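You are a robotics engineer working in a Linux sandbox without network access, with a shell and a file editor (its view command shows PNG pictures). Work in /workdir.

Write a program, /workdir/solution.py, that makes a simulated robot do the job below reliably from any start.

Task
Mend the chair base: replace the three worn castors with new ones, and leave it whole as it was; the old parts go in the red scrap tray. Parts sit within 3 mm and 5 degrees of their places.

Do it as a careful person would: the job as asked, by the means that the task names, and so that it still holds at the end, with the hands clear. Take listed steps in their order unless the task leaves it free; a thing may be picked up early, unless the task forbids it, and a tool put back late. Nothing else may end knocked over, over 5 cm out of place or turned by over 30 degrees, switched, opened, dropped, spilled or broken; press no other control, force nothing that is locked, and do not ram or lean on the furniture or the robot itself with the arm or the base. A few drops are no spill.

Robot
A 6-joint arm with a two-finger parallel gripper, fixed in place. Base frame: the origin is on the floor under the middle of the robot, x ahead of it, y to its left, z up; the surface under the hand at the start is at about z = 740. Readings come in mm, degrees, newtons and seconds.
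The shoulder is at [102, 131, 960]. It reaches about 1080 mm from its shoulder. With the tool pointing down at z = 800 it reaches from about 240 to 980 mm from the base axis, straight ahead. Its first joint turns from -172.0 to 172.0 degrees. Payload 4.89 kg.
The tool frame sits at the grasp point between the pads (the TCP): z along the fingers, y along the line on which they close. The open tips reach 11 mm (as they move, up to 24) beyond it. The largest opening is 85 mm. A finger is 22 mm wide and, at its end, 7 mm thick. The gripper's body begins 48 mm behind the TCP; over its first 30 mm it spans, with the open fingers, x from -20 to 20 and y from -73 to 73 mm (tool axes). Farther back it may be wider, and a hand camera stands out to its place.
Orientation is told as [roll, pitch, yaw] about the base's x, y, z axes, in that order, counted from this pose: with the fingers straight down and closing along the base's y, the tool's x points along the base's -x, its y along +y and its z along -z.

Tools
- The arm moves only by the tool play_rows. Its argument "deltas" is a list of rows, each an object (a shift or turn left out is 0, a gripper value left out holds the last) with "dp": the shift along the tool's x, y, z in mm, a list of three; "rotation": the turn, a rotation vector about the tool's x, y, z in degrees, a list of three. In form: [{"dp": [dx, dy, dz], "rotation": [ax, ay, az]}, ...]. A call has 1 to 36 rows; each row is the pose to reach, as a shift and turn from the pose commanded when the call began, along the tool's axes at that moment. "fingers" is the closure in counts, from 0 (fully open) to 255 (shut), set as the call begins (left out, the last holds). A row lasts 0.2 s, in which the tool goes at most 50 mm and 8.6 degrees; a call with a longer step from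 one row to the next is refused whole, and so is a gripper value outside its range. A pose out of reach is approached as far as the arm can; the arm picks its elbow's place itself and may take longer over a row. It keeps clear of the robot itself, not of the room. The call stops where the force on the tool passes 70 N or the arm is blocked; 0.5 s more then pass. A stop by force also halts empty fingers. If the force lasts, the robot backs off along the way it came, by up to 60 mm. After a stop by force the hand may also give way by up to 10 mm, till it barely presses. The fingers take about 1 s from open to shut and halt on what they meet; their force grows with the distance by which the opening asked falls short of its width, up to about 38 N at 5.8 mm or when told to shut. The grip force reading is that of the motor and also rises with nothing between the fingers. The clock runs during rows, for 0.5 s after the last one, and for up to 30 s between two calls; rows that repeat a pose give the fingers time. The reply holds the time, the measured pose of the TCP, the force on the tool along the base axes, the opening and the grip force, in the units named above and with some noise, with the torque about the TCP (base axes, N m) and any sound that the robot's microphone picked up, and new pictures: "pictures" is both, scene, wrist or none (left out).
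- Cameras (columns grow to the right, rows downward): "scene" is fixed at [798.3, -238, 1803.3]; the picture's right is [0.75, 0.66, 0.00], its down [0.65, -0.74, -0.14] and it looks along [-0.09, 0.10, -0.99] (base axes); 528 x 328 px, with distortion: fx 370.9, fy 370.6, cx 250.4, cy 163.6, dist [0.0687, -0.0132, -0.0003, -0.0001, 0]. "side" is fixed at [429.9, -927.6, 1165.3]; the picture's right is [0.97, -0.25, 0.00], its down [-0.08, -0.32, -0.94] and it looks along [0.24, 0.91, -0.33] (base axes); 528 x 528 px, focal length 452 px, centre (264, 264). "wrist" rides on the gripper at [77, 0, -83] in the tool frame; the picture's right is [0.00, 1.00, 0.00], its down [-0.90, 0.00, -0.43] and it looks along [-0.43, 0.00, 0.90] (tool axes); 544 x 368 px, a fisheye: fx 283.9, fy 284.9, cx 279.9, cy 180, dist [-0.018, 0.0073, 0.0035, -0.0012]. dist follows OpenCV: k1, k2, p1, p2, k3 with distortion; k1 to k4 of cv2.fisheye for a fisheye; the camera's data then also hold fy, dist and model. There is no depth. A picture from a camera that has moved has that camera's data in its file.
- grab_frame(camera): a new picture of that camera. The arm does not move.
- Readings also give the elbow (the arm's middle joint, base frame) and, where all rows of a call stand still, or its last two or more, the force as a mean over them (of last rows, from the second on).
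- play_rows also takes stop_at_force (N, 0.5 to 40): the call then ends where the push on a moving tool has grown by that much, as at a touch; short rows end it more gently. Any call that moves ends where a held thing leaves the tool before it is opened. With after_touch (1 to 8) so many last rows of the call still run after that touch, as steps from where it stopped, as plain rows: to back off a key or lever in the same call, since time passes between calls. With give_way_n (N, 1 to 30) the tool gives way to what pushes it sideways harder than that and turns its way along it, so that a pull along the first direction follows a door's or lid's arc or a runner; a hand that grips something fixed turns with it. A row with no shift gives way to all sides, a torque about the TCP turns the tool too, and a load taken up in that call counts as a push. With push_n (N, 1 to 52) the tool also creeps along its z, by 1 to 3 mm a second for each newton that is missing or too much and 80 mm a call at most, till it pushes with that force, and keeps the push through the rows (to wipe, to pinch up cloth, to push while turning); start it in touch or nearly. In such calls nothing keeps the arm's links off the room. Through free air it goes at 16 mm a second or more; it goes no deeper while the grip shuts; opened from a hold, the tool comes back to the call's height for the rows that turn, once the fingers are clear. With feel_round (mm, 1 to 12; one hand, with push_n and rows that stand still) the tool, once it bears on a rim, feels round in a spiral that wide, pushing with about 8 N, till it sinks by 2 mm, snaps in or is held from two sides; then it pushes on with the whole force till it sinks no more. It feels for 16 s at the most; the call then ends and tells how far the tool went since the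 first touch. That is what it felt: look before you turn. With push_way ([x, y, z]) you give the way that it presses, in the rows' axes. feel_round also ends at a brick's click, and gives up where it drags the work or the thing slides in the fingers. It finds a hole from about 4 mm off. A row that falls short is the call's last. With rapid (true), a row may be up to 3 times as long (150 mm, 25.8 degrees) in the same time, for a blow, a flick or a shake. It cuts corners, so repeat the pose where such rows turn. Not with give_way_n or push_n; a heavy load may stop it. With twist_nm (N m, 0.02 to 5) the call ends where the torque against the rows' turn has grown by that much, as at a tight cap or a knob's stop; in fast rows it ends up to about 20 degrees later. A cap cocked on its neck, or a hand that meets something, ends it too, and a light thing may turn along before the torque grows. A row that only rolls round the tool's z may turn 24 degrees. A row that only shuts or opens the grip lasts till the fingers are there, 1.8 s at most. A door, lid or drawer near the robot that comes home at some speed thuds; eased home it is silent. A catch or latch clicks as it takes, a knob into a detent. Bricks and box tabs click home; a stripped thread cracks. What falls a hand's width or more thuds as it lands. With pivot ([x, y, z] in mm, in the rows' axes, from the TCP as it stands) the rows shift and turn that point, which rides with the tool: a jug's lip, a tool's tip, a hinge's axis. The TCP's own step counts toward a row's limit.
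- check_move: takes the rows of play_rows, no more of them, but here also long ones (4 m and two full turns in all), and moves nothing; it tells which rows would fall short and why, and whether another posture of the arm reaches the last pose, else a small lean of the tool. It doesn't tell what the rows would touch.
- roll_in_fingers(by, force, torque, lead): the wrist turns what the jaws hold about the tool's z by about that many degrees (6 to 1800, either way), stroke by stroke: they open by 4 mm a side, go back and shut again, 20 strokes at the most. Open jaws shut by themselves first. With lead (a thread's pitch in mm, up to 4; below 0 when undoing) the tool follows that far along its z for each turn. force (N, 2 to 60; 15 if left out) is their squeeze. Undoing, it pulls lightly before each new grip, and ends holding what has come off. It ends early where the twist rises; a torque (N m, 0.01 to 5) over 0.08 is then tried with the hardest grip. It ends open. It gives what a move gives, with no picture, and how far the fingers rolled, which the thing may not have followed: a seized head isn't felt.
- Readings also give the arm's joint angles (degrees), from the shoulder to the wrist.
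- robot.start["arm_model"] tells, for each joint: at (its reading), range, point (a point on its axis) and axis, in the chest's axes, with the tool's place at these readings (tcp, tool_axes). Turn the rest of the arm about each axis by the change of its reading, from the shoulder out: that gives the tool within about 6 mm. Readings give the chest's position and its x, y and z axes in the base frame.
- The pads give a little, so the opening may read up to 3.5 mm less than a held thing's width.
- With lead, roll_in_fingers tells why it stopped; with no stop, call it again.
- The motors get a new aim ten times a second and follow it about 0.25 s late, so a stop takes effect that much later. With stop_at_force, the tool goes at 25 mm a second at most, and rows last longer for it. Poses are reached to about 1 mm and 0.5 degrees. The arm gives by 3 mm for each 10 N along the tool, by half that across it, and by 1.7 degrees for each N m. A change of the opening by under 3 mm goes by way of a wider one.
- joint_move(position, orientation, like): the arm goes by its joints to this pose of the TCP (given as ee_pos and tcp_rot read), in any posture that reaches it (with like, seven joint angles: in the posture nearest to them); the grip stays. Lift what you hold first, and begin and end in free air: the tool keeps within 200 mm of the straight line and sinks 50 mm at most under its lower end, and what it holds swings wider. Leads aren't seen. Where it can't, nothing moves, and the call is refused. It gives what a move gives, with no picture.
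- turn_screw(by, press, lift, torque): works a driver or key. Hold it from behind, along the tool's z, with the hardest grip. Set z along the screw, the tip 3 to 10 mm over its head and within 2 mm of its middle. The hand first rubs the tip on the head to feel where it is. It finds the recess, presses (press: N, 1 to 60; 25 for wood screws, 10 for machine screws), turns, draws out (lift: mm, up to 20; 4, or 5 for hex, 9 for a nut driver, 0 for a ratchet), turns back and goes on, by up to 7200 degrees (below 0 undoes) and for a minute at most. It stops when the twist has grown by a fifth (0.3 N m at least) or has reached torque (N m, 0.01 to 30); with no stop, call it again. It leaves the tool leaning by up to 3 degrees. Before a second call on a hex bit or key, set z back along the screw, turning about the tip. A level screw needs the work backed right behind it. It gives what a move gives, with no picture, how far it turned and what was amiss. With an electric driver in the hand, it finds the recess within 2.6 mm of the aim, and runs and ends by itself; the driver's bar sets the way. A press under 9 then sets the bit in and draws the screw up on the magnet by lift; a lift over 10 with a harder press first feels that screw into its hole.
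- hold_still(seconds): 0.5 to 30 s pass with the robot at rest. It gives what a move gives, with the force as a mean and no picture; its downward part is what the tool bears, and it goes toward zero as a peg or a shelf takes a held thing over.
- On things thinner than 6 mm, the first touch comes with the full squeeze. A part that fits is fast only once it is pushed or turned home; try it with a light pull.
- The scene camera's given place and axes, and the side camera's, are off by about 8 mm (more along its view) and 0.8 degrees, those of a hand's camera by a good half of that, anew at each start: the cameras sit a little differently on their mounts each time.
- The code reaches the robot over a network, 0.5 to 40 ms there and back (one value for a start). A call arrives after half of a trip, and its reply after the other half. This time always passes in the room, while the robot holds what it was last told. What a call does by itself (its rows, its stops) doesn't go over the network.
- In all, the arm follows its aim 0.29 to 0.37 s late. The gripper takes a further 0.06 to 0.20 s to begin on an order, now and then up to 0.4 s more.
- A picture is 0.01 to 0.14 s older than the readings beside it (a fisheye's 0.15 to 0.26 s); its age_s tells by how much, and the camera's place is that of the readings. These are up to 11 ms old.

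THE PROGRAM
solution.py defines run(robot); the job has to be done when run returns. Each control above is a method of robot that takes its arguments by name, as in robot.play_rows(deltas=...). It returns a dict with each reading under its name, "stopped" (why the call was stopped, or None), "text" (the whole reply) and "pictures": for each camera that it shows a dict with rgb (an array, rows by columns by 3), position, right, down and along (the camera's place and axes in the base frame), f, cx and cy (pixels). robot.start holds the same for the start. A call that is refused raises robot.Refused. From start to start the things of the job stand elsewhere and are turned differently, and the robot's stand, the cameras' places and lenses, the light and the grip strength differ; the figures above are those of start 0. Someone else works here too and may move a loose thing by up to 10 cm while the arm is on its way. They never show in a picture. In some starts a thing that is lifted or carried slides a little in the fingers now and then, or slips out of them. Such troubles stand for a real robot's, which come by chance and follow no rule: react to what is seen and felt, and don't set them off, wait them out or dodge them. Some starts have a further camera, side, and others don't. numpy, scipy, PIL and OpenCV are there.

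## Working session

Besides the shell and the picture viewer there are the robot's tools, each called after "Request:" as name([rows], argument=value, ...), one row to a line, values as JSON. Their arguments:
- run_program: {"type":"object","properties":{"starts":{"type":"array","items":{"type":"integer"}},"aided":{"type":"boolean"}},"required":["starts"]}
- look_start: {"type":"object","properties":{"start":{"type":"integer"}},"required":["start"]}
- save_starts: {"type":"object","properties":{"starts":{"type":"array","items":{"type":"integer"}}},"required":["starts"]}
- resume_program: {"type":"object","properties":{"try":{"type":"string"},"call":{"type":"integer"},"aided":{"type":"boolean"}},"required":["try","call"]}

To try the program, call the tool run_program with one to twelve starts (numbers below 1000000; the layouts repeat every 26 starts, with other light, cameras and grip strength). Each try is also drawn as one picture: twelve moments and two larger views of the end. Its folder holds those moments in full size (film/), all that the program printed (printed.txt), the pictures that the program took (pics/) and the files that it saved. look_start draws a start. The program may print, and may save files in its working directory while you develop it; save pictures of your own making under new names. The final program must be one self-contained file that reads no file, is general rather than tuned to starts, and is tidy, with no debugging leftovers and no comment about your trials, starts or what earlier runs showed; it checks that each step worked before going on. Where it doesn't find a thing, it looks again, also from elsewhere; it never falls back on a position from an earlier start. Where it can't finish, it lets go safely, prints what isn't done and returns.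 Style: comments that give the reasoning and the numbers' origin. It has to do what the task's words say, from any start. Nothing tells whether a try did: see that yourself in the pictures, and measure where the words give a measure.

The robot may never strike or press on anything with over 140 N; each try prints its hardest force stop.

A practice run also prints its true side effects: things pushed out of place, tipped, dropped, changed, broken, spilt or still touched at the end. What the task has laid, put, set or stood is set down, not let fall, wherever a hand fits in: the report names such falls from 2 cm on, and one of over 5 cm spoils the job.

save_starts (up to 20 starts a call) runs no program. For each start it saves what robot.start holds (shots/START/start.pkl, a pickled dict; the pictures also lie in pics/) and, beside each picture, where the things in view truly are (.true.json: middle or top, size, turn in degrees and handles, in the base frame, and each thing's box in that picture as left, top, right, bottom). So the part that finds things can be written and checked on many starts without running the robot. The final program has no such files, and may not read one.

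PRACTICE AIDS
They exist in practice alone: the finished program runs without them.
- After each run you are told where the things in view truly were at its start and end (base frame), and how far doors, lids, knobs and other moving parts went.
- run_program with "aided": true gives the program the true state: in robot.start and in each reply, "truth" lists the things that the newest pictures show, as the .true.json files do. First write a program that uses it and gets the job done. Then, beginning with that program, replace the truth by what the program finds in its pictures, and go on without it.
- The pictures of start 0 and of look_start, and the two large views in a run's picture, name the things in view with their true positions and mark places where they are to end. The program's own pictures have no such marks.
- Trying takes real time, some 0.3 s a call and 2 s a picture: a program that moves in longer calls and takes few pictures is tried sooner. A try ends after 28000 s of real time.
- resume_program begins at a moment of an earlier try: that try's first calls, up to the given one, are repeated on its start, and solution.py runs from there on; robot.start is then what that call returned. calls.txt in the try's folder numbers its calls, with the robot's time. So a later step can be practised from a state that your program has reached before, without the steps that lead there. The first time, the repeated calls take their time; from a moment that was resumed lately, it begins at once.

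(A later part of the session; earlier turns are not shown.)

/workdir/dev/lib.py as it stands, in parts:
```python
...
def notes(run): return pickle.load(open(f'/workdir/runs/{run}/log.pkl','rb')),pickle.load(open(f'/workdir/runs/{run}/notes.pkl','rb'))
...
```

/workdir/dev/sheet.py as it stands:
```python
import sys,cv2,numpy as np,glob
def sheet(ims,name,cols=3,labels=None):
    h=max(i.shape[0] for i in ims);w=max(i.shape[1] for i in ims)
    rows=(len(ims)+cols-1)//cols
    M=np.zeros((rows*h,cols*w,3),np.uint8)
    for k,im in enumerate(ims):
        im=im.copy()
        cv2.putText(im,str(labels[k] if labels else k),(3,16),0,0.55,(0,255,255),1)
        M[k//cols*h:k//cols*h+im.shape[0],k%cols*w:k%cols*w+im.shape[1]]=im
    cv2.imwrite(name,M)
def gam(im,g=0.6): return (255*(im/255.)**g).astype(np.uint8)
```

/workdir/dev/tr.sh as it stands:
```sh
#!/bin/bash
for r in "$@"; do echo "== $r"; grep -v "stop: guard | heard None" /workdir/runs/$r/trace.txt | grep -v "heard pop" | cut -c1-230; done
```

Request:
run_program(starts=[1,4,6,7,10,11,9,12], aided=true)

```text
start 1: the program ran to its end; ended at 855 s after 292 calls; force stops 0; side effects: none; picture: runs/015_start1/film.png
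truly, at the start (base frame, mm): castor middle [437.0, -301.0, 762.0], turned 153.0 degrees; castor middle [387.0, -567.0, 763.0], turned -136.0 degrees; castor middle [749.0, -308.0, 862.0], turned -90.0 degrees; castor middle [749.0, -26.0, 862.0], turned -90.0 degrees; castor middle [600.0, -290.0, 778.0], turned 106.0 degrees; worn castor middle [315.0, -167.0, 862.0], turned -90.0 degrees; worn castor middle [481.0, -395.0, 862.0], turned -90.0 degrees; worn castor middle [481.0, 61.0, 862.0], turned -90.0 degrees; scrap tray top [589.0, 106.0, 744.0], turned 166.0 degrees; castor rack middle [322.0, -385.0, 754.0], turned -1.0 degrees
truly, at the end (base frame, mm): castor middle [481.0, -395.0, 862.0], turned -90.0 degrees; castor middle [481.0, 61.0, 862.0], turned -90.0 degrees; castor middle [749.0, -308.0, 862.0], turned -90.0 degrees; castor middle [749.0, -26.0, 862.0], turned -90.0 degrees; castor middle [583.0, -267.0, 778.0], turned 116.0 degrees; worn castor middle [522.0, 116.0, 766.0], turned -59.0 degrees; worn castor middle [662.0, 75.0, 766.0], turned -37.0 degrees; worn castor middle [590.0, 111.0, 766.0], turned -104.0 degrees; scrap tray top [589.0, 106.0, 744.0], turned 166.0 degrees; castor rack middle [322.0, -385.0, 754.0], turned -1.0 degrees
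Looking again: a castor slipped out of the fingers.
Looking again: no way was found to move a castor.
Looking again: no way was found to move a castor.
Not done: 1 of the five sockets lack a sound castor that sits well.

start 4: the program ran to its end; ended at 735 s after 266 calls; force stops 0; side effects: castor on the floor; picture: runs/015_start4/film.png
truly, at the start (base frame, mm): castor middle [644.0, -465.0, 762.0], turned -30.0 degrees; castor middle [545.0, -353.0, 762.0], turned 10.0 degrees; castor middle [849.0, -358.0, 862.0], turned -90.0 degrees; castor middle [849.0, -76.0, 862.0], turned -90.0 degrees; castor middle [563.0, -557.0, 762.0], turned -15.0 degrees; worn castor middle [415.0, -217.0, 862.0], turned -90.0 degrees; worn castor middle [581.0, -445.0, 862.0], turned -90.0 degrees; worn castor middle [581.0, 11.0, 862.0], turned -90.0 degrees; scrap tray top [610.0, 102.0, 744.0], turned 172.0 degrees; red scrap tray middle [610.0, 102.0, 765.0], turned 172.0 degrees
truly, at the end (base frame, mm): castor middle [581.0, 11.0, 862.0], turned -90.0 degrees; castor middle [581.0, -445.0, 862.0], turned -91.0 degrees; castor middle [849.0, -358.0, 862.0], turned -90.0 degrees; castor middle [849.0, -76.0, 862.0], turned -90.0 degrees; castor middle [-364.0, -489.0, 24.0], turned -74.0 degrees; worn castor middle [673.0, 101.0, 766.0], turned 105.0 degrees; worn castor middle [536.0, 107.0, 766.0], turned -31.0 degrees; worn castor middle [612.0, 110.0, 766.0], turned -99.0 degrees; scrap tray top [611.0, 106.0, 744.0], turned 170.0 degrees
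Looking again: a castor slipped out of the fingers.
Looking again: a castor slipped out of the fingers.
Not done: 1 of the five sockets lack a sound castor that sits well.

start 6: the program ran to its end; ended at 831 s after 318 calls; force stops 0; side effects: none; picture: runs/015_start6/film.png
truly, at the start (base frame, mm): castor middle [765.0, -390.0, 778.0], turned -119.0 degrees; castor middle [426.0, -197.0, 784.0], turned 179.0 degrees; castor middle [849.0, -158.0, 862.0], turned -90.0 degrees; castor middle [849.0, 124.0, 862.0], turned -90.0 degrees; castor middle [471.0, -77.0, 763.0], turned 109.0 degrees; worn castor middle [415.0, -17.0, 862.0], turned -90.0 degrees; worn castor middle [581.0, -245.0, 862.0], turned -90.0 degrees; worn castor middle [581.0, 211.0, 862.0], turned -90.0 degrees; scrap tray top [568.0, 264.0, 744.0], turned 44.0 degrees; red scrap tray middle [568.0, 264.0, 765.0], turned 44.0 degrees
truly, at the end (base frame, mm): castor middle [581.0, 211.0, 862.0], turned -89.0 degrees; castor middle [415.0, -17.0, 862.0], turned -90.0 degrees; castor middle [849.0, -158.0, 862.0], turned -90.0 degrees; castor middle [849.0, 124.0, 862.0], turned -90.0 degrees; castor middle [581.0, -245.0, 862.0], turned -90.0 degrees; worn castor middle [517.0, 212.0, 766.0], turned -23.0 degrees; worn castor middle [623.0, 306.0, 766.0], turned -91.0 degrees; worn castor middle [564.0, 268.0, 766.0], turned -46.0 degrees; castor rack middle [450.0, -234.0, 754.0], turned -6.0 degrees
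Looking again: a move was cut short: stopped in row 16: the force on the tool changed by as much as was asked; the commanded pose now lies on the row's line, as far along as the tool got.
Looking again: a castor did not come free.
Looking again: a move was cut short: stopped in row 16: the force on the tool changed by as much as was asked; the commanded pose now lies on the row's line, as far along as the tool got.
Done: the base has five sound castors, and the three worn ones lie in the scrap tray.

start 7: the program ran to its end; ended at 675 s after 256 calls; force stops 0; side effects: none; picture: runs/015_start7/film.png
truly, at the start (base frame, mm): castor middle [346.0, 292.0, 778.0], turned 174.0 degrees; castor middle [773.0, 199.0, 773.0], turned -31.0 degrees; castor middle [348.0, 219.0, 862.0], turned 135.0 degrees; castor middle [548.0, 19.0, 862.0], turned 135.0 degrees; castor middle [427.0, 387.0, 762.0], turned 162.0 degrees; worn castor middle [755.0, 426.0, 862.0], turned 135.0 degrees; worn castor middle [476.0, 470.0, 862.0], turned 135.0 degrees; worn castor middle [799.0, 147.0, 862.0], turned 135.0 degrees; scrap tray top [890.0, 134.0, 744.0], turned -143.0 degrees
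truly, at the end (base frame, mm): castor middle [799.0, 147.0, 862.0], turned 134.0 degrees; castor middle [755.0, 426.0, 862.0], turned 135.0 degrees; castor middle [348.0, 219.0, 862.0], turned 135.0 degrees; castor middle [548.0, 19.0, 862.0], turned 135.0 degrees; castor middle [476.0, 470.0, 862.0], turned 135.0 degrees; worn castor middle [826.0, 79.0, 766.0], turned 127.0 degrees; worn castor middle [889.0, 121.0, 766.0], turned -98.0 degrees; worn castor middle [955.0, 187.0, 766.0], turned -53.0 degrees; scrap tray top [890.0, 134.0, 744.0], turned -143.0 degrees; red scrap tray middle [890.0, 134.0, 765.0], turned -143.0 degrees; castor rack middle [558.0, 573.0, 754.0], turned -135.0 degrees
Done: the base has five sound castors, and the three worn ones lie in the scrap tray.

start 10: the program ran to its end; ended at 1177 s after 402 calls; force stops 0; side effects: none; picture: runs/015_start10/film.png
truly, at the start (base frame, mm): castor middle [620.0, -74.0, 778.0], turned -45.0 degrees; castor middle [678.0, -234.0, 762.0], turned -90.0 degrees; castor middle [949.0, -258.0, 862.0], turned -90.0 degrees; castor middle [949.0, 24.0, 862.0], turned -90.0 degrees; castor middle [602.0, -300.0, 763.0], turned -50.0 degrees; worn castor middle [515.0, -117.0, 862.0], turned -90.0 degrees; worn castor middle [681.0, -345.0, 862.0], turned -90.0 degrees; worn castor middle [681.0, 112.0, 862.0], turned -90.0 degrees; scrap tray top [656.0, 157.0, 744.0], turned 179.0 degrees; castor rack middle [530.0, -362.0, 754.0], turned 2.0 degrees
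truly, at the end (base frame, mm): castor middle [681.0, 112.0, 862.0], turned -90.0 degrees; castor middle [678.0, -209.0, 762.0], turned -89.0 degrees; castor middle [949.0, -258.0, 862.0], turned -90.0 degrees; castor middle [949.0, 24.0, 862.0], turned -90.0 degrees; castor middle [681.0, -345.0, 862.0], turned -90.0 degrees; worn castor middle [726.0, 146.0, 766.0], turned -136.0 degrees; worn castor middle [574.0, 147.0, 766.0], turned -158.0 degrees; worn castor middle [658.0, 162.0, 766.0], turned -91.0 degrees; castor rack middle [530.0, -362.0, 754.0], turned 2.0 degrees
Looking again: no way was found to move a castor.
Looking again: no way was found to move a castor.
Looking again: a castor is no longer where it was.
Looking again: a castor is no longer where it was.
Looking again: a move was refused: 45 is not a number from 0.5 to 40.
Looking again: the fingers closed to 20 mm, not to 11 mm.
Looking again: a castor is no longer where it was.
Looking again: a castor is no longer where it was.
Not done: 1 of the five sockets lack a sound castor that sits well.

start 11: the program ran to its end; ended at 637 s after 224 calls; force stops 0; side effects: none; picture: runs/015_start11/film.png
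truly, at the start (base frame, mm): castor middle [706.0, -307.0, 773.0], turned 126.0 degrees; castor middle [884.0, -368.0, 762.0], turned -166.0 degrees; castor middle [849.0, -308.0, 862.0], turned -90.0 degrees; castor middle [849.0, -26.0, 862.0], turned -90.0 degrees; castor middle [465.0, -441.0, 784.0], turned 4.0 degrees; worn castor middle [415.0, -167.0, 862.0], turned -90.0 degrees; worn castor middle [581.0, -395.0, 862.0], turned -90.0 degrees; worn castor middle [581.0, 61.0, 862.0], turned -90.0 degrees; scrap tray top [588.0, 139.0, 744.0], turned 20.0 degrees; castor rack middle [432.0, -327.0, 754.0], turned 2.0 degrees
truly, at the end (base frame, mm): castor middle [415.0, -167.0, 862.0], turned -91.0 degrees; castor middle [581.0, 61.0, 862.0], turned -90.0 degrees; castor middle [849.0, -308.0, 862.0], turned -90.0 degrees; castor middle [849.0, -26.0, 862.0], turned -90.0 degrees; castor middle [581.0, -395.0, 862.0], turned -89.0 degrees; worn castor middle [655.0, 155.0, 766.0], turned -115.0 degrees; worn castor middle [516.0, 110.0, 766.0], turned -138.0 degrees; worn castor middle [587.0, 144.0, 766.0], turned -71.0 degrees; scrap tray top [588.0, 139.0, 744.0], turned 20.0 degrees; castor rack middle [432.0, -327.0, 754.0], turned 2.0 degrees
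Done: the base has five sound castors, and the three worn ones lie in the scrap tray.

start 9: the program ran to its end; ended at 1138 s after 366 calls; force stops 0; side effects: none; picture: runs/015_start9/film.png
truly, at the start (base frame, mm): castor middle [327.0, -303.0, 763.0], turned -136.0 degrees; castor middle [561.0, -389.0, 773.0], turned -171.0 degrees; castor middle [799.0, -308.0, 862.0], turned -90.0 degrees; castor middle [799.0, -26.0, 862.0], turned -90.0 degrees; castor middle [582.0, -451.0, 763.0], turned -24.0 degrees; worn castor middle [365.0, -167.0, 862.0], turned -90.0 degrees; worn castor middle [531.0, -395.0, 862.0], turned -90.0 degrees; worn castor middle [531.0, 61.0, 862.0], turned -90.0 degrees; scrap tray top [584.0, 125.0, 744.0], turned -35.0 degrees; castor rack middle [458.0, -423.0, 754.0], turned 21.0 degrees
truly, at the end (base frame, mm): castor middle [365.0, -167.0, 862.0], turned -90.0 degrees; castor middle [531.0, 61.0, 862.0], turned -91.0 degrees; castor middle [799.0, -308.0, 862.0], turned -90.0 degrees; castor middle [799.0, -26.0, 862.0], turned -90.0 degrees; castor middle [531.0, -395.0, 862.0], turned -90.0 degrees; worn castor middle [635.0, 81.0, 766.0], turned -169.0 degrees; worn castor middle [512.0, 160.0, 766.0], turned 168.0 degrees; worn castor middle [587.0, 130.0, 766.0], turned -125.0 degrees; castor rack middle [458.0, -423.0, 754.0], turned 21.0 degrees
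Looking again: the fingers closed to 58 mm, not to 54 mm.
Done: the base has five sound castors, and the three worn ones lie in the scrap tray.

start 12: the program ran to its end; ended at 1166 s after 393 calls; force stops 0; side effects: none; picture: runs/015_start12/film.png
truly, at the start (base frame, mm): castor middle [434.0, -288.0, 763.0], turned 171.0 degrees; castor middle [736.0, -289.0, 762.0], turned 3.0 degrees; castor middle [899.0, -208.0, 862.0], turned -90.0 degrees; castor middle [899.0, 74.0, 862.0], turned -90.0 degrees; castor middle [524.0, -332.0, 781.0], turned -161.0 degrees; worn castor middle [465.0, -67.0, 862.0], turned -90.0 degrees; worn castor middle [631.0, -295.0, 862.0], turned -90.0 degrees; worn castor middle [631.0, 161.0, 862.0], turned -90.0 degrees; scrap tray top [553.0, 163.0, 744.0], turned -77.0 degrees; castor rack middle [548.0, -218.0, 754.0], turned 8.0 degrees
truly, at the end (base frame, mm): castor middle [631.0, 161.0, 862.0], turned -90.0 degrees; castor middle [631.0, -295.0, 862.0], turned -89.0 degrees; castor middle [899.0, -208.0, 862.0], turned -90.0 degrees; castor middle [899.0, 74.0, 862.0], turned -90.0 degrees; castor middle [465.0, -67.0, 862.0], turned -90.0 degrees; worn castor middle [538.0, 247.0, 766.0], turned -167.0 degrees; worn castor middle [541.0, 159.0, 766.0], turned -100.0 degrees; worn castor middle [569.0, 80.0, 766.0], turned -167.0 degrees; scrap tray top [553.0, 164.0, 744.0], turned -77.0 degrees; castor rack middle [548.0, -218.0, 754.0], turned 8.0 degrees
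Looking again: a move was refused: 45 is not a number from 0.5 to 40.
Looking again: a move was refused: 45 is not a number from 0.5 to 40.
Looking again: a move was refused: 45 is not a number from 0.5 to 40.
Looking again: a move was refused: 45 is not a number from 0.5 to 40.
Looking again: a move was refused: 45 is not a number from 0.5 to 40.
Looking again: a move was refused: 45 is not a number from 0.5 to 40.
Looking again: a castor slipped out of the fingers.
Done: the base has five sound castors, and the three worn ones lie in the scrap tray.
```

```bash
cd /workdir; for s in 1 4; do dev/tr.sh 015_start$s | grep -v "^\[[0-9]* [0-9]*s\] plan" | awk '/==/{print;next} /taken new/{f=1} f' | cut -c1-200; done
```

```text
== 015_start1
[104 504s] taken new c0.4 g0.1 w 46.0 lean 14
[106 513s] in hand: shift [0.2 0.1 0.4] turn [ 0.5  1.5 -0.1] tip [ 1.1 -0.3 -1. ] merit 0.67 [ 480.5 -395.6  912.4] yaw -90.6 tilt 1.6 lean 0.3 | true d=[ 0.5 -0.6  0.4] yaw -91.0 tilt 1
[111 530s]    stop: None | heard snap at [481.0, -399.9, 883.9] F [0.9, -3.6, 9.8] w 46.0
[119 540s] stays True [ 0.4 -3.7 -4. ]
[121 544s] let go [ 481.3 -395.6  862.4] yaw -90.1 tilt 0.3 lean 0.2
[126 584s] measured 2 [ 600.1 -289.7  779.5] yaw 105.7 tilt 145.9 lean -0.3 | true d=[0.1 0.3 1.5] yaw 106.0 tilt 146
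[129 598s] confirmed [ 600.1 -289.7  779.5] yaw 105.7 tilt 145.8 lean -0.1 | true d=[0.1 0.3 1.5] yaw 106.0 tilt 146
[134 612s] taken new c4.9 g1.6 w 10.8 lean 41
[137 621s]    stop: stopped in row 17: the held thing left the tool; the commanded pose is now the measured one | heard None at [601.6, -364.5, 889.5] F [0.0, -0.9, -0.1] w 0.0
[137 621s] deliver TROUBLE a castor slipped out of the fingers
[154 697s] stock: base [ 555.2 -184.9  740.3] mount [-4.9 -3.1  0.6] tray [589.2 106.3 740.3] top [ 251.1 -598.6] [892.8 429.2] rack [ 322.7 -384.6  740.3] bare 419
[154 697s]     new [ 387.5 -567.5  763.2] yaw -137.5 tilt 90.4 lean -89.0
[154 697s]     worn [590.5 111.1 767.6] yaw -104.2 tilt 40.1 lean -0.9
[154 697s]     worn [520.4 115.3 768.5] yaw -55.0 tilt 41.8 lean -3.5
[154 697s]     worn [662.5  74.9 768.3] yaw -37.6 tilt 42.8 lean 0.4
[154 697s]     new [ 587.5 -276.3  776.7] yaw 125.8 tilt 131.3 lean 0.8
[154 697s]     seated ['N0.4/0.1', 'N0.4/0.2', 'N0.5/0.7']
[158 722s] measured 2 [ 587.4 -274.9  775.6] yaw 126.0 tilt 126.5 lean -0.3 | true d=[-1.6  2.1 -2.4] yaw 125.0 tilt 142
[162 769s] confirmed [ 587.9 -274.9  775.9] yaw 127.1 tilt 127.4 lean -0.8 | true d=[-1.1  2.1 -2.1] yaw 125.0 tilt 142
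[166 782s] shoved [-19.7   7.3   0. ] lean 15 expect [ 580.6 -273.3  775.6] yaw 111.2 tilt 126.5 lean -0.3
[176 824s] stock: base [ 555.2 -184.9  740.3] mount [-4.9 -3.1  0.6] tray [589.2 106.1 740.3] top [ 251.1 -598.6] [892.8 429.2] rack [ 323.3 -384.9  740.3] bare 425
[176 824s]     new [ 387.1 -567.1  764.3] yaw -137.2 tilt 90.0 lean -88.7
[176 824s]     worn [590.8 111.1 767.2] yaw -104.4 tilt 41.3 lean 0.0
[176 824s]     worn [521.1 116.2 767.9] yaw -56.8 tilt 41.6 lean -2.1
[176 824s]     worn [662.2  74.8 767.5] yaw -35.9 tilt 41.3 lean -0.9
[176 824s]     new [ 582.6 -266.7  780.6] yaw 116.0 tilt 145.4 lean 0.7
[176 824s]     seated ['N0.7/0.3', 'N0.2/1.0', 'N0.9/0.0']
[180 861s] measured 2 [ 583.1 -266.9  779.2] yaw 115.4 tilt 145.4 lean -0.1 | true d=[0.1 0.1 1.2] yaw 116.0 tilt 146
[191 927s] stock: base [ 555.2 -184.9  740.3] mount [-4.9 -3.1  0.6] tray [589.3 105.9 740.3] top [ 251.1 -598.6] [892.8 429.2] rack [ 322.2 -384.8  740.3] bare 417
[191 927s]     new [ 387.  -567.5  763.7] yaw -137.0 tilt 90.0 lean -88.6
[191 927s]     worn [590.6 111.2 766.9] yaw -104.2 tilt 40.0 lean -0.5
[191 927s]     worn [520.7 115.8 768.4] yaw -55.8 tilt 40.9 lean -2.5
[191 927s]     worn [662.5  75.  767.8] yaw -36.7 tilt 42.5 lean -0.3
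[191 927s]     new [ 582.9 -266.9  779.6] yaw 116.7 tilt 145.6 lean 0.6
[191 927s]     seated ['N0.2/0.3', 'N0.5/0.8', 'N0.7/0.8']
[195 953s] measured 2 [ 582.9 -267.1  779.3] yaw 115.3 tilt 145.7 lean 0.0 | true d=[-0.1 -0.1  1.3] yaw 116.0 tilt 146
[206 1014s] stock: base [ 555.2 -184.9  740.3] mount [-4.9 -3.1  0.6] tray [589.6 106.4 740.3] top [ 251.1 -598.6] [892.8 429.2] rack [ 322.4 -384.2  740.3] bare 415
[206 1014s]     new [ 387.2 -567.1  763.9] yaw -137.7 tilt 90.8 lean -88.1
[206 1014s]     worn [590.9 111.  767.1] yaw -104.7 tilt 41.0 lean 0.3
[206 1014s]     worn [520.8 115.7 768.2] yaw -55.3 tilt 41.2 lean -2.9
[206 1014s]     worn [662.7  74.7 768.3] yaw -37.9 tilt 42.7 lean 0.2
[206 1014s]     new [ 582.9 -266.8  779.7] yaw 115.8 tilt 145.1 lean 1.1
[206 1014s]     seated ['N0.4/0.4', 'N0.3/1.1', 'N0.6/0.8']
[212 1045s] measured 3 [ 386.9 -567.   763.7] yaw -136.7 tilt 89.8 lean -89.8 | true d=[-0.1  0.   0.7] yaw -136.0 tilt 90
[216 1066s] confirmed [ 386.9 -567.2  763.5] yaw -136.5 tilt 89.5 lean -89.5 | true d=[-0.1 -0.2  0.5] yaw -136.0 tilt 90
[220 1078s] taken new c5.4 g0.6 w 58.8 lean 0
[223 1093s] in hand: shift [ 3.6  0.9 18.9] turn [-0.2 -6.4  0. ] tip [ 4.   0.8 12.3] merit 0.64 [ 616.2 -425.7  796.7] yaw 0.1 tilt 96.7 lean -83.3 | true d=[0.2 2.3 3.7] yaw 1.0 tilt 91
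[228 1106s] let go [ 615.9 -429.8  768. ] yaw 0.1 tilt 90.0 lean -90.0
[233 1115s] measured 2 [ 614.7 -429.1  763.9] yaw 4.3 tilt 90.0 lean -89.9 | true d=[ 0.7 -0.1  0.9] yaw 4.0 tilt 90
[237 1133s] confirmed [ 614.2 -429.3  764.6] yaw 4.9 tilt 90.0 lean -89.7 | true d=[ 0.2 -0.3  1.6] yaw 4.0 tilt 90
[242 1146s] taken new c3.7 g1.2 w 57.1 lean 45
[245 1159s] in hand: shift [-1.1  0.2  1.6] turn [-0.2  1.4  0. ] tip [-0.2  0.3  0.8] merit 0.90 [ 594.5 -440.8  792.6] yaw -29.2 tilt 42.4 lean -1.3 | true d=[ 0.5 -0.8 -0.4] yaw -30.0 tilt 42
[252 1179s] let go [ 625.5 -419.3  762. ] yaw -30.0 tilt 42.5 lean 0.2
[257 1188s] measured 2 [ 625.8 -418.9  762.2] yaw -29.2 tilt 42.3 lean -0.4 | true d=[ 0.8 -0.9  0.2] yaw -30.0 tilt 42
[262 1199s] confirmed [ 625.8 -419.   762.4] yaw -29.0 tilt 42.1 lean -0.5 | true d=[ 0.8 -1.   0.4] yaw -30.0 tilt 42
[267 1212s] taken new c0.4 g0.0 w 46.0 lean 2
[270 1227s] in hand: shift [1.  0.7 0.3] turn [ 0.3 -1.2  0.1] tip [0.3 0.7 1.3] merit 0.78 [479.   61.2 910.6] yaw -89.8 tilt 1.0 lean 0.3 | true d=[ 0.  -0.8  0.6] yaw -90.0 tilt 3
[275 1243s]    stop: guard | heard snap at [480.8, 60.4, 879.8] F [0.9, -0.3, -0.1] w 46.0
[277 1245s] stays True [ 0.6 -1.9 -3.9]
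[279 1250s] let go [481.   60.2 862.3] yaw -89.8 tilt 0.4 lean -0.1
[292 1289s] stock: base [ 555.2 -184.9  740.3] mount [-4.9 -3.1  0.6] tray [589.6 105.9 740.3] top [ 251.1 -598.6] [892.8 429.2] rack [ 322.6 -384.9  740.3] bare 435
[292 1289s]     worn [591.1 111.8 767.2] yaw -104.7 tilt 38.9 lean -0.6
[292 1289s]     worn [520.4 116.7 767.3] yaw -55.3 tilt 38.2 lean -3.1
[292 1289s]     worn [663.1  75.2 768.1] yaw -37.9 tilt 43.2 lean 0.6
[292 1289s]     new [ 583.1 -268.   779.1] yaw 116.4 tilt 147.6 lean 0.5
[292 1289s]     seated ['N0.6/0.0', 'N0.5/0.2', 'N0.2/0.5', 'N0.7/0.1']
[292 1289s] end, robot time 855.2 pictures 78
== 015_start4
[145 688s] taken new c0.6 g0.1 w 46.0 lean 19
[149 706s] in hand: shift [-0.8 -0.3  0.3] turn [-0.2  5.8  0.7] tip [ 1.3  0.4 -5.5] merit 0.74 [ 580.8 -446.1  913.4] yaw -89.7 tilt 5.7 lean -0.7 | true d=[-0.2 -1.1  1.4] yaw -89.0 tilt 1
[152 718s] in hand: shift [ 2.1 -0.2  0.6] turn [ 0.5 -6.8 -0.1] tip [-0.3 -0.5  7.4] merit 0.74 [580.3  10.7 910. ] yaw -89.5 tilt 6.8 lean 0.3 | true d=[ 0.3 -0.3  1. ] yaw -89.0 tilt 9
[158 739s]    stop: guard | heard snap at [580.7, 6.2, 887.6] F [0.5, -1.1, 0.9] w 46.0
[161 744s] stays True [ 0.2  1.9 -7.9]
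[163 749s] let go [581.3  11.3 863. ] yaw -90.0 tilt 0.3 lean -0.1
[169 768s] measured 2 [ 563.5 -556.3  762.6] yaw -14.9 tilt 42.6 lean 0.2 | true d=[0.5 0.7 0.6] yaw -15.0 tilt 42
[174 784s] confirmed [ 563.2 -556.4  762.7] yaw -15.1 tilt 42.2 lean 0.3 | true d=[0.2 0.6 0.7] yaw -15.0 tilt 42
[179 799s] taken new c0.3 g0.0 w 46.2 lean 12
[180 804s]    stop: stopped in row 14: the held thing left the tool; the commanded pose is now the measured one | heard thud, thud, thud at [559.3, -528.2, 898.8] F [0.3, 0.5, 1.1] w 0.0
[180 804s] deliver TROUBLE a castor slipped out of the fingers
[206 896s] stock: base [ 655.1 -233.9  740.2] mount [ 4.8  1.9 -8.4] tray [610.5 106.5 740.2] top [ 347.6 -644. ] [989.2 380.7] rack [ 447.8 -458.1  740.2] bare 481
[206 896s]     new [ 544.9 -352.3  762.2] yaw 10.3 tilt 43.2 lean -16.0
[206 896s]     worn [611.2 110.3 767. ] yaw -98.0 tilt 42.2 lean -0.7
[206 896s]     worn [672.1 101.7 767.2] yaw 104.7 tilt 42.0 lean 0.6
[206 896s]     worn [535.7 107.1 767.4] yaw -31.0 tilt 40.1 lean -0.2
[206 896s]     seated ['N0.4/0.1', 'N0.5/0.1', 'N0.6/0.1']
[211 912s] measured 2 [ 545.3 -352.1  763. ] yaw 11.0 tilt 43.8 lean -16.1 | true d=[0.3 0.9 1. ] yaw 10.0 tilt 43
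[218 929s] confirmed [ 545.1 -352.2  763.1] yaw 9.9 tilt 43.8 lean -15.3 | true d=[0.1 0.8 1.1] yaw 10.0 tilt 43
[223 945s] taken new c0.5 g0.1 w 46.0 lean 16
[227 967s] in hand: shift [-0.8 -0.7 -0.1] turn [-0.1  1.1 -0. ] tip [-0.2 -0.7 -1. ] merit 0.82 [ 582.1 -443.2  914. ] yaw -89.9 tilt 1.2 lean -0.0 | true d=[-0.9 -0.2  1. ] yaw -91.0 tilt 1
[232 984s]    stop: guard | heard snap at [581.4, -450.9, 884.8] F [-0.7, -0.1, -0.7] w 46.0
[236 991s] stays True [-2.   4.8 -3.6]
[238 998s] let go [ 581.1 -444.9  862.9] yaw -90.0 tilt 0.5 lean -0.0
[266 1094s] stock: base [ 655.1 -233.9  740.2] mount [ 4.8  1.9 -8.4] tray [610.2 106.3 740.2] top [ 347.6 -644. ] [989.2 380.7] rack [ 447.6 -458.3  740.2] bare 503
[266 1094s]     worn [611.3 110.4 766.9] yaw -98.4 tilt 41.1 lean -0.4
[266 1094s]     worn [671.9 101.8 767.4] yaw 104.5 tilt 42.8 lean 0.7
[266 1094s]     worn [535.9 107.3 767.4] yaw -32.2 tilt 40.6 lean 1.1
[266 1094s]     seated ['N0.7/0.0', 'N0.7/0.2', 'N0.3/0.1', 'N0.8/0.2']
[266 1094s] end, robot time 734.9 pictures 63
```

```bash
cd /workdir; dev/tr.sh 015_start4 | awk '/taken new/{exit} 1' | grep -v "    worn\|     new" | cut -c1-200; grep -h "left the tool" runs/*/trace.txt | cut -c1-220; cd dev; python - <<'E'
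from lib import *
L,N=notes('015_start4')
for n in (178,179,180):
    d=L[n]; print(n,d['asked'][0],{k:v for k,v in d['asked'][1].items() if k!='deltas'},len(d['asked'][1]['deltas'])); print(d['text'])
print([np.round(r['dp']) for r in L[180]['asked'][1]['deltas']])
E
```

```text
== 015_start4
[21 175s] stock: base [ 655.1 -233.9  740.2] mount [ 4.8  1.9 -8.4] tray [609.8 103.2 740.2] top [ 347.6 -644. ] [989.2 380.7] rack [ 449.3 -457.3  740.2] bare 480
[21 175s]     seated ['N0.4/0.1', 'W0.5/0.0', 'W0.2/0.0', 'W0.6/0.0', 'N0.5/0.0']
[21 221s] plan [581.   12.  879.9] c0.6 g0.0 w46/66 lean 20>22 out1 tilt>42
[29 256s] taken worn c0.6 g0.0 w 46.3 lean 20
[34 271s] in hand: shift [ 0.7 -0.1 -0.1] turn [-0.1  1.   0.1] tip [ 1.5  0.  -0.7] merit 0.75 [611.3 105.8 816.2] yaw -98.0 tilt 43.3 lean -0.2 | true d=[ 0.3 -0.2  1.2] yaw -98.0 tilt 42
[39 285s] let go [611.5 108.  767.1] yaw -98.2 tilt 42.5 lean -0.1
[44 297s] measured 2 [611.4 108.4 767.4] yaw -97.4 tilt 41.4 lean -0.8 | true d=[0.4 0.4 1.4] yaw -98.0 tilt 42
[44 313s] plan [ 415.4 -216.3  879.6] c0.3 g0.0 w46/66 lean 20>22 out1 tilt>42
[52 335s] taken worn c0.3 g0.0 w 46.3 lean 20
[53 339s]    stop: stopped in row 10: the held thing left the tool; the commanded pose is now the measured one | heard thud at [535.4, -80.6, 923.3] F [0.2, 0.1, -0.9] w 0.1
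[53 339s] deliver TROUBLE a castor slipped out of the fingers
[68 393s] stock: base [ 655.1 -233.9  740.2] mount [ 4.8  1.9 -8.4] tray [610.5 106.7 740.2] top [ 347.6 -644. ] [989.2 380.7] rack [ 447.3 -458.4  740.2] bare 378
[68 393s]     seated ['N0.6/0.1', 'W0.3/0.1', 'N0.9/0.1']
[73 410s] measured 2 [494.3   9.8 769.6] yaw -106.8 tilt 87.7 lean 0.6 | true d=[0.3 0.8 0.6] yaw -121.0 tilt 88
[73 448s] plan [485.6  -4.8 770.3] c2.7 g0.7 w46/66 lean 58>72 out1 tilt>42
[79 482s] confirmed [494.3   9.8 769.5] yaw -110.6 tilt 88.0 lean 0.4 | true d=[0.3 0.8 0.5] yaw -121.0 tilt 88
[84 492s] taken worn c2.7 g0.7 w 46.3 lean 58
[90 516s] in hand: shift [-2.1 -0.3 -1. ] turn [-0.2 -0.3  0.4] tip [-2.4 -0.1 -0.9] merit 0.65 [673.6  98.3 846.8] yaw 102.7 tilt 42.9 lean 0.7 | true d=[ 0.6 -0.7  0.8] yaw 103.0 tilt 43
[95 531s] let go [674.   99.3 783.9] yaw 103.6 tilt 42.3 lean -0.2
[100 550s] measured 2 [672.4 102.1 766.9] yaw 105.0 tilt 43.0 lean 0.2 | true d=[-0.6  1.1  0.9] yaw 105.0 tilt 42
[100 558s] plan [ 581.3 -444.5  879.8] c0.3 g0.0 w46/66 lean 30>12 out1 tilt>42
[110 585s] taken worn c0.3 g0.0 w 45.8 lean 30
[116 605s] in hand: shift [1.1 0.  1.9] turn [ 0.  -4.4  0.3] tip [-2.1  0.2  5.2] merit 0.73 [535.3 106.6 813.3] yaw -32.1 tilt 38.0 lean 0.1 | true d=[-0.7  0.6  0.3] yaw -32.0 tilt 40
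[123 628s] let go [535.  107.6 766.9] yaw -31.7 tilt 42.1 lean 0.3
[129 642s] measured 2 [536.7 107.1 767. ] yaw -31.8 tilt 42.0 lean 0.5 | true d=[0.7 0.1 1. ] yaw -31.0 tilt 42
[129 643s] plan [ 533.9 -348.2  774.6] c0.6 g0.1 w46/66 lean 17>40 out1 tilt>0
[129 644s] plan [ 632.8 -464.5  775.7] c0.6 g0.1 w46/66 lean 19>50 out1 tilt>0
[129 645s] plan [ 552.6 -553.3  774.6] c0.3 g0.0 w46/66 lean 13>30 out1 tilt>0
[134 660s] measured 2 [ 644.5 -464.   762.8] yaw -29.9 tilt 43.0 lean 15.7 | true d=[0.5 1.  0.8] yaw -30.0 tilt 43
[134 661s] plan [ 632.9 -464.2  775.3] c0.6 g0.1 w46/66 lean 18>50 out1 tilt>0
[140 675s] confirmed [ 644.2 -464.2  763.1] yaw -30.8 tilt 42.9 lean 16.3 | true d=[0.2 0.8 1.1] yaw -30.0 tilt 43
[120 367s]    stop: stopped in row 15: the held thing left the tool; the commanded pose is now the measured one | heard None at [614.8, -426.1, 841.6] F [-0.6, -0.9, -0.7] w 0.0
[137 621s]    stop: stopped in row 17: the held thing left the tool; the commanded pose is now the measured one | heard None at [601.6, -364.5, 889.5] F [0.0, -0.9, -0.1] w 0.0
[258 1310s]    stop: stopped in row 20: the held thing left the tool; the commanded pose is now the measured one | heard None at [677.8, -3.8, 994.3] F [0.0, 0.9, 0.7] w 0.1
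[53 339s]    stop: stopped in row 10: the held thing left the tool; the commanded pose is now the measured one | heard thud at [535.4, -80.6, 923.3] F [0.2, 0.1, -0.9] w 0.1
[180 804s]    stop: stopped in row 14: the held thing left the tool; the commanded pose is now the measured one | heard thud, thud, thud at [559.3, -528.2, 898.8] F [0.3, 0.5, 1.1] w 0.0
178 play_rows {'fingers': 255} 5
t: 512.0
ee_pos: [551.8, -552.6, 774.9]
tcp_rot: [0.0, 12.2, 165.3]
ft_force: [0.0, 1.0, 0.2]
mean force: [0.03, 0.1, -0.06]
wrist_torque: [0.01, 0.02, 0.0]
grip_width: 46.2
grasp_force: 34.7
joint angles: [-61.7, 44.5, 0.0, 88.3, 141.2, 81.1, 133.6]
elbow: [207.3, -260.5, 1264.1]
joints allow a turn about the tool's z of: [40.0, -300.0]
chest position: [-0.1, -0.1, 959.9]
chest axes: [[1.0, 0.0, 0.0], [0.0, 1.0, 0.0], [0.0, 0.0, 1.0]]
179 play_rows {'stop_at_force': 10} 14
t: 515.5
ee_pos: [552.0, -552.7, 824.5]
tcp_rot: [0.0, 12.2, 165.3]
ft_force: [-0.1, 0.0, -0.7]
wrist_torque: [0.01, 0.02, 0.04]
grip_width: 46.2
grasp_force: 35.4
joint angles: [-61.7, 40.3, 0.0, 87.1, 135.7, 81.1, 133.6]
elbow: [194.5, -239.7, 1284.1]
joints allow a turn about the tool's z of: [40.0, -300.0]
chest position: [-0.1, -0.1, 959.9]
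chest axes: [[1.0, 0.0, 0.0], [0.0, 1.0, 0.0], [0.0, 0.0, 1.0]]
180 play_rows {} 36
t: 519.0
ee_pos: [559.3, -528.2, 898.8]
tcp_rot: [4.4, 9.2, -131.4]
ft_force: [0.3, 0.5, 1.1]
wrist_torque: [0.01, -0.01, 0.01]
grip_width: 0.0
grasp_force: 29.5
joint angles: [-60.7, 35.6, 0.0, 80.2, 116.9, 79.9, 71.2]
elbow: [185.3, -214.6, 1306.8]
joints allow a turn about the tool's z of: [100.0, -240.0]
chest position: [-0.1, -0.1, 959.9]
chest axes: [[1.0, 0.0, 0.0], [0.0, 1.0, 0.0], [0.0, 0.0, 1.0]]
heard: thud, thud, thud
stopped in row 14: the held thing left the tool; the commanded pose is now the measured one
[array([ 2.,  0., -9.]), array([  6.,   0., -27.]), array([ 12.,   0., -54.]), array([ 14.,  -2., -65.]), array([ 14.,  -5., -66.]), array([ 14.,  -8., -67.]), array([ 15., -11., -68.]), array([ 15., -14., -69.]), array([ 15., -16., -70.]), array([ 15., -19., -71.]), array([ 16., -22., -72.]), array([ 16., -25., -73.]), array([ 16., -28., -74.]), array([ 16., -31., -75.]), array([ 17., -34., -76.]), array([ 17., -37., -77.]), array([ 17., -40., -78.]), array([ 17., -43., -79.]), array([ 18., -46., -80.]), array([ 18., -49., -81.]), array([ 18., -52., -82.]), array([ 18., -55., -83.]), array([ 19., -58., -84.]), array([ 19., -61., -85.]), array([ 19., -64., -86.]), array([ 20., -67., -87.]), array([ 20., -70., -88.]), array([ 20., -73., -89.]), array([ 20., -76., -90.]), array([ 21., -79., -91.]), array([ 21., -82., -92.]), array([ 21., -85., -93.]), array([ 21., -88., -94.]), array([ 22., -90., -95.]), array([ 22., -93., -96.]), array([ 22., -96., -97.])]
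```

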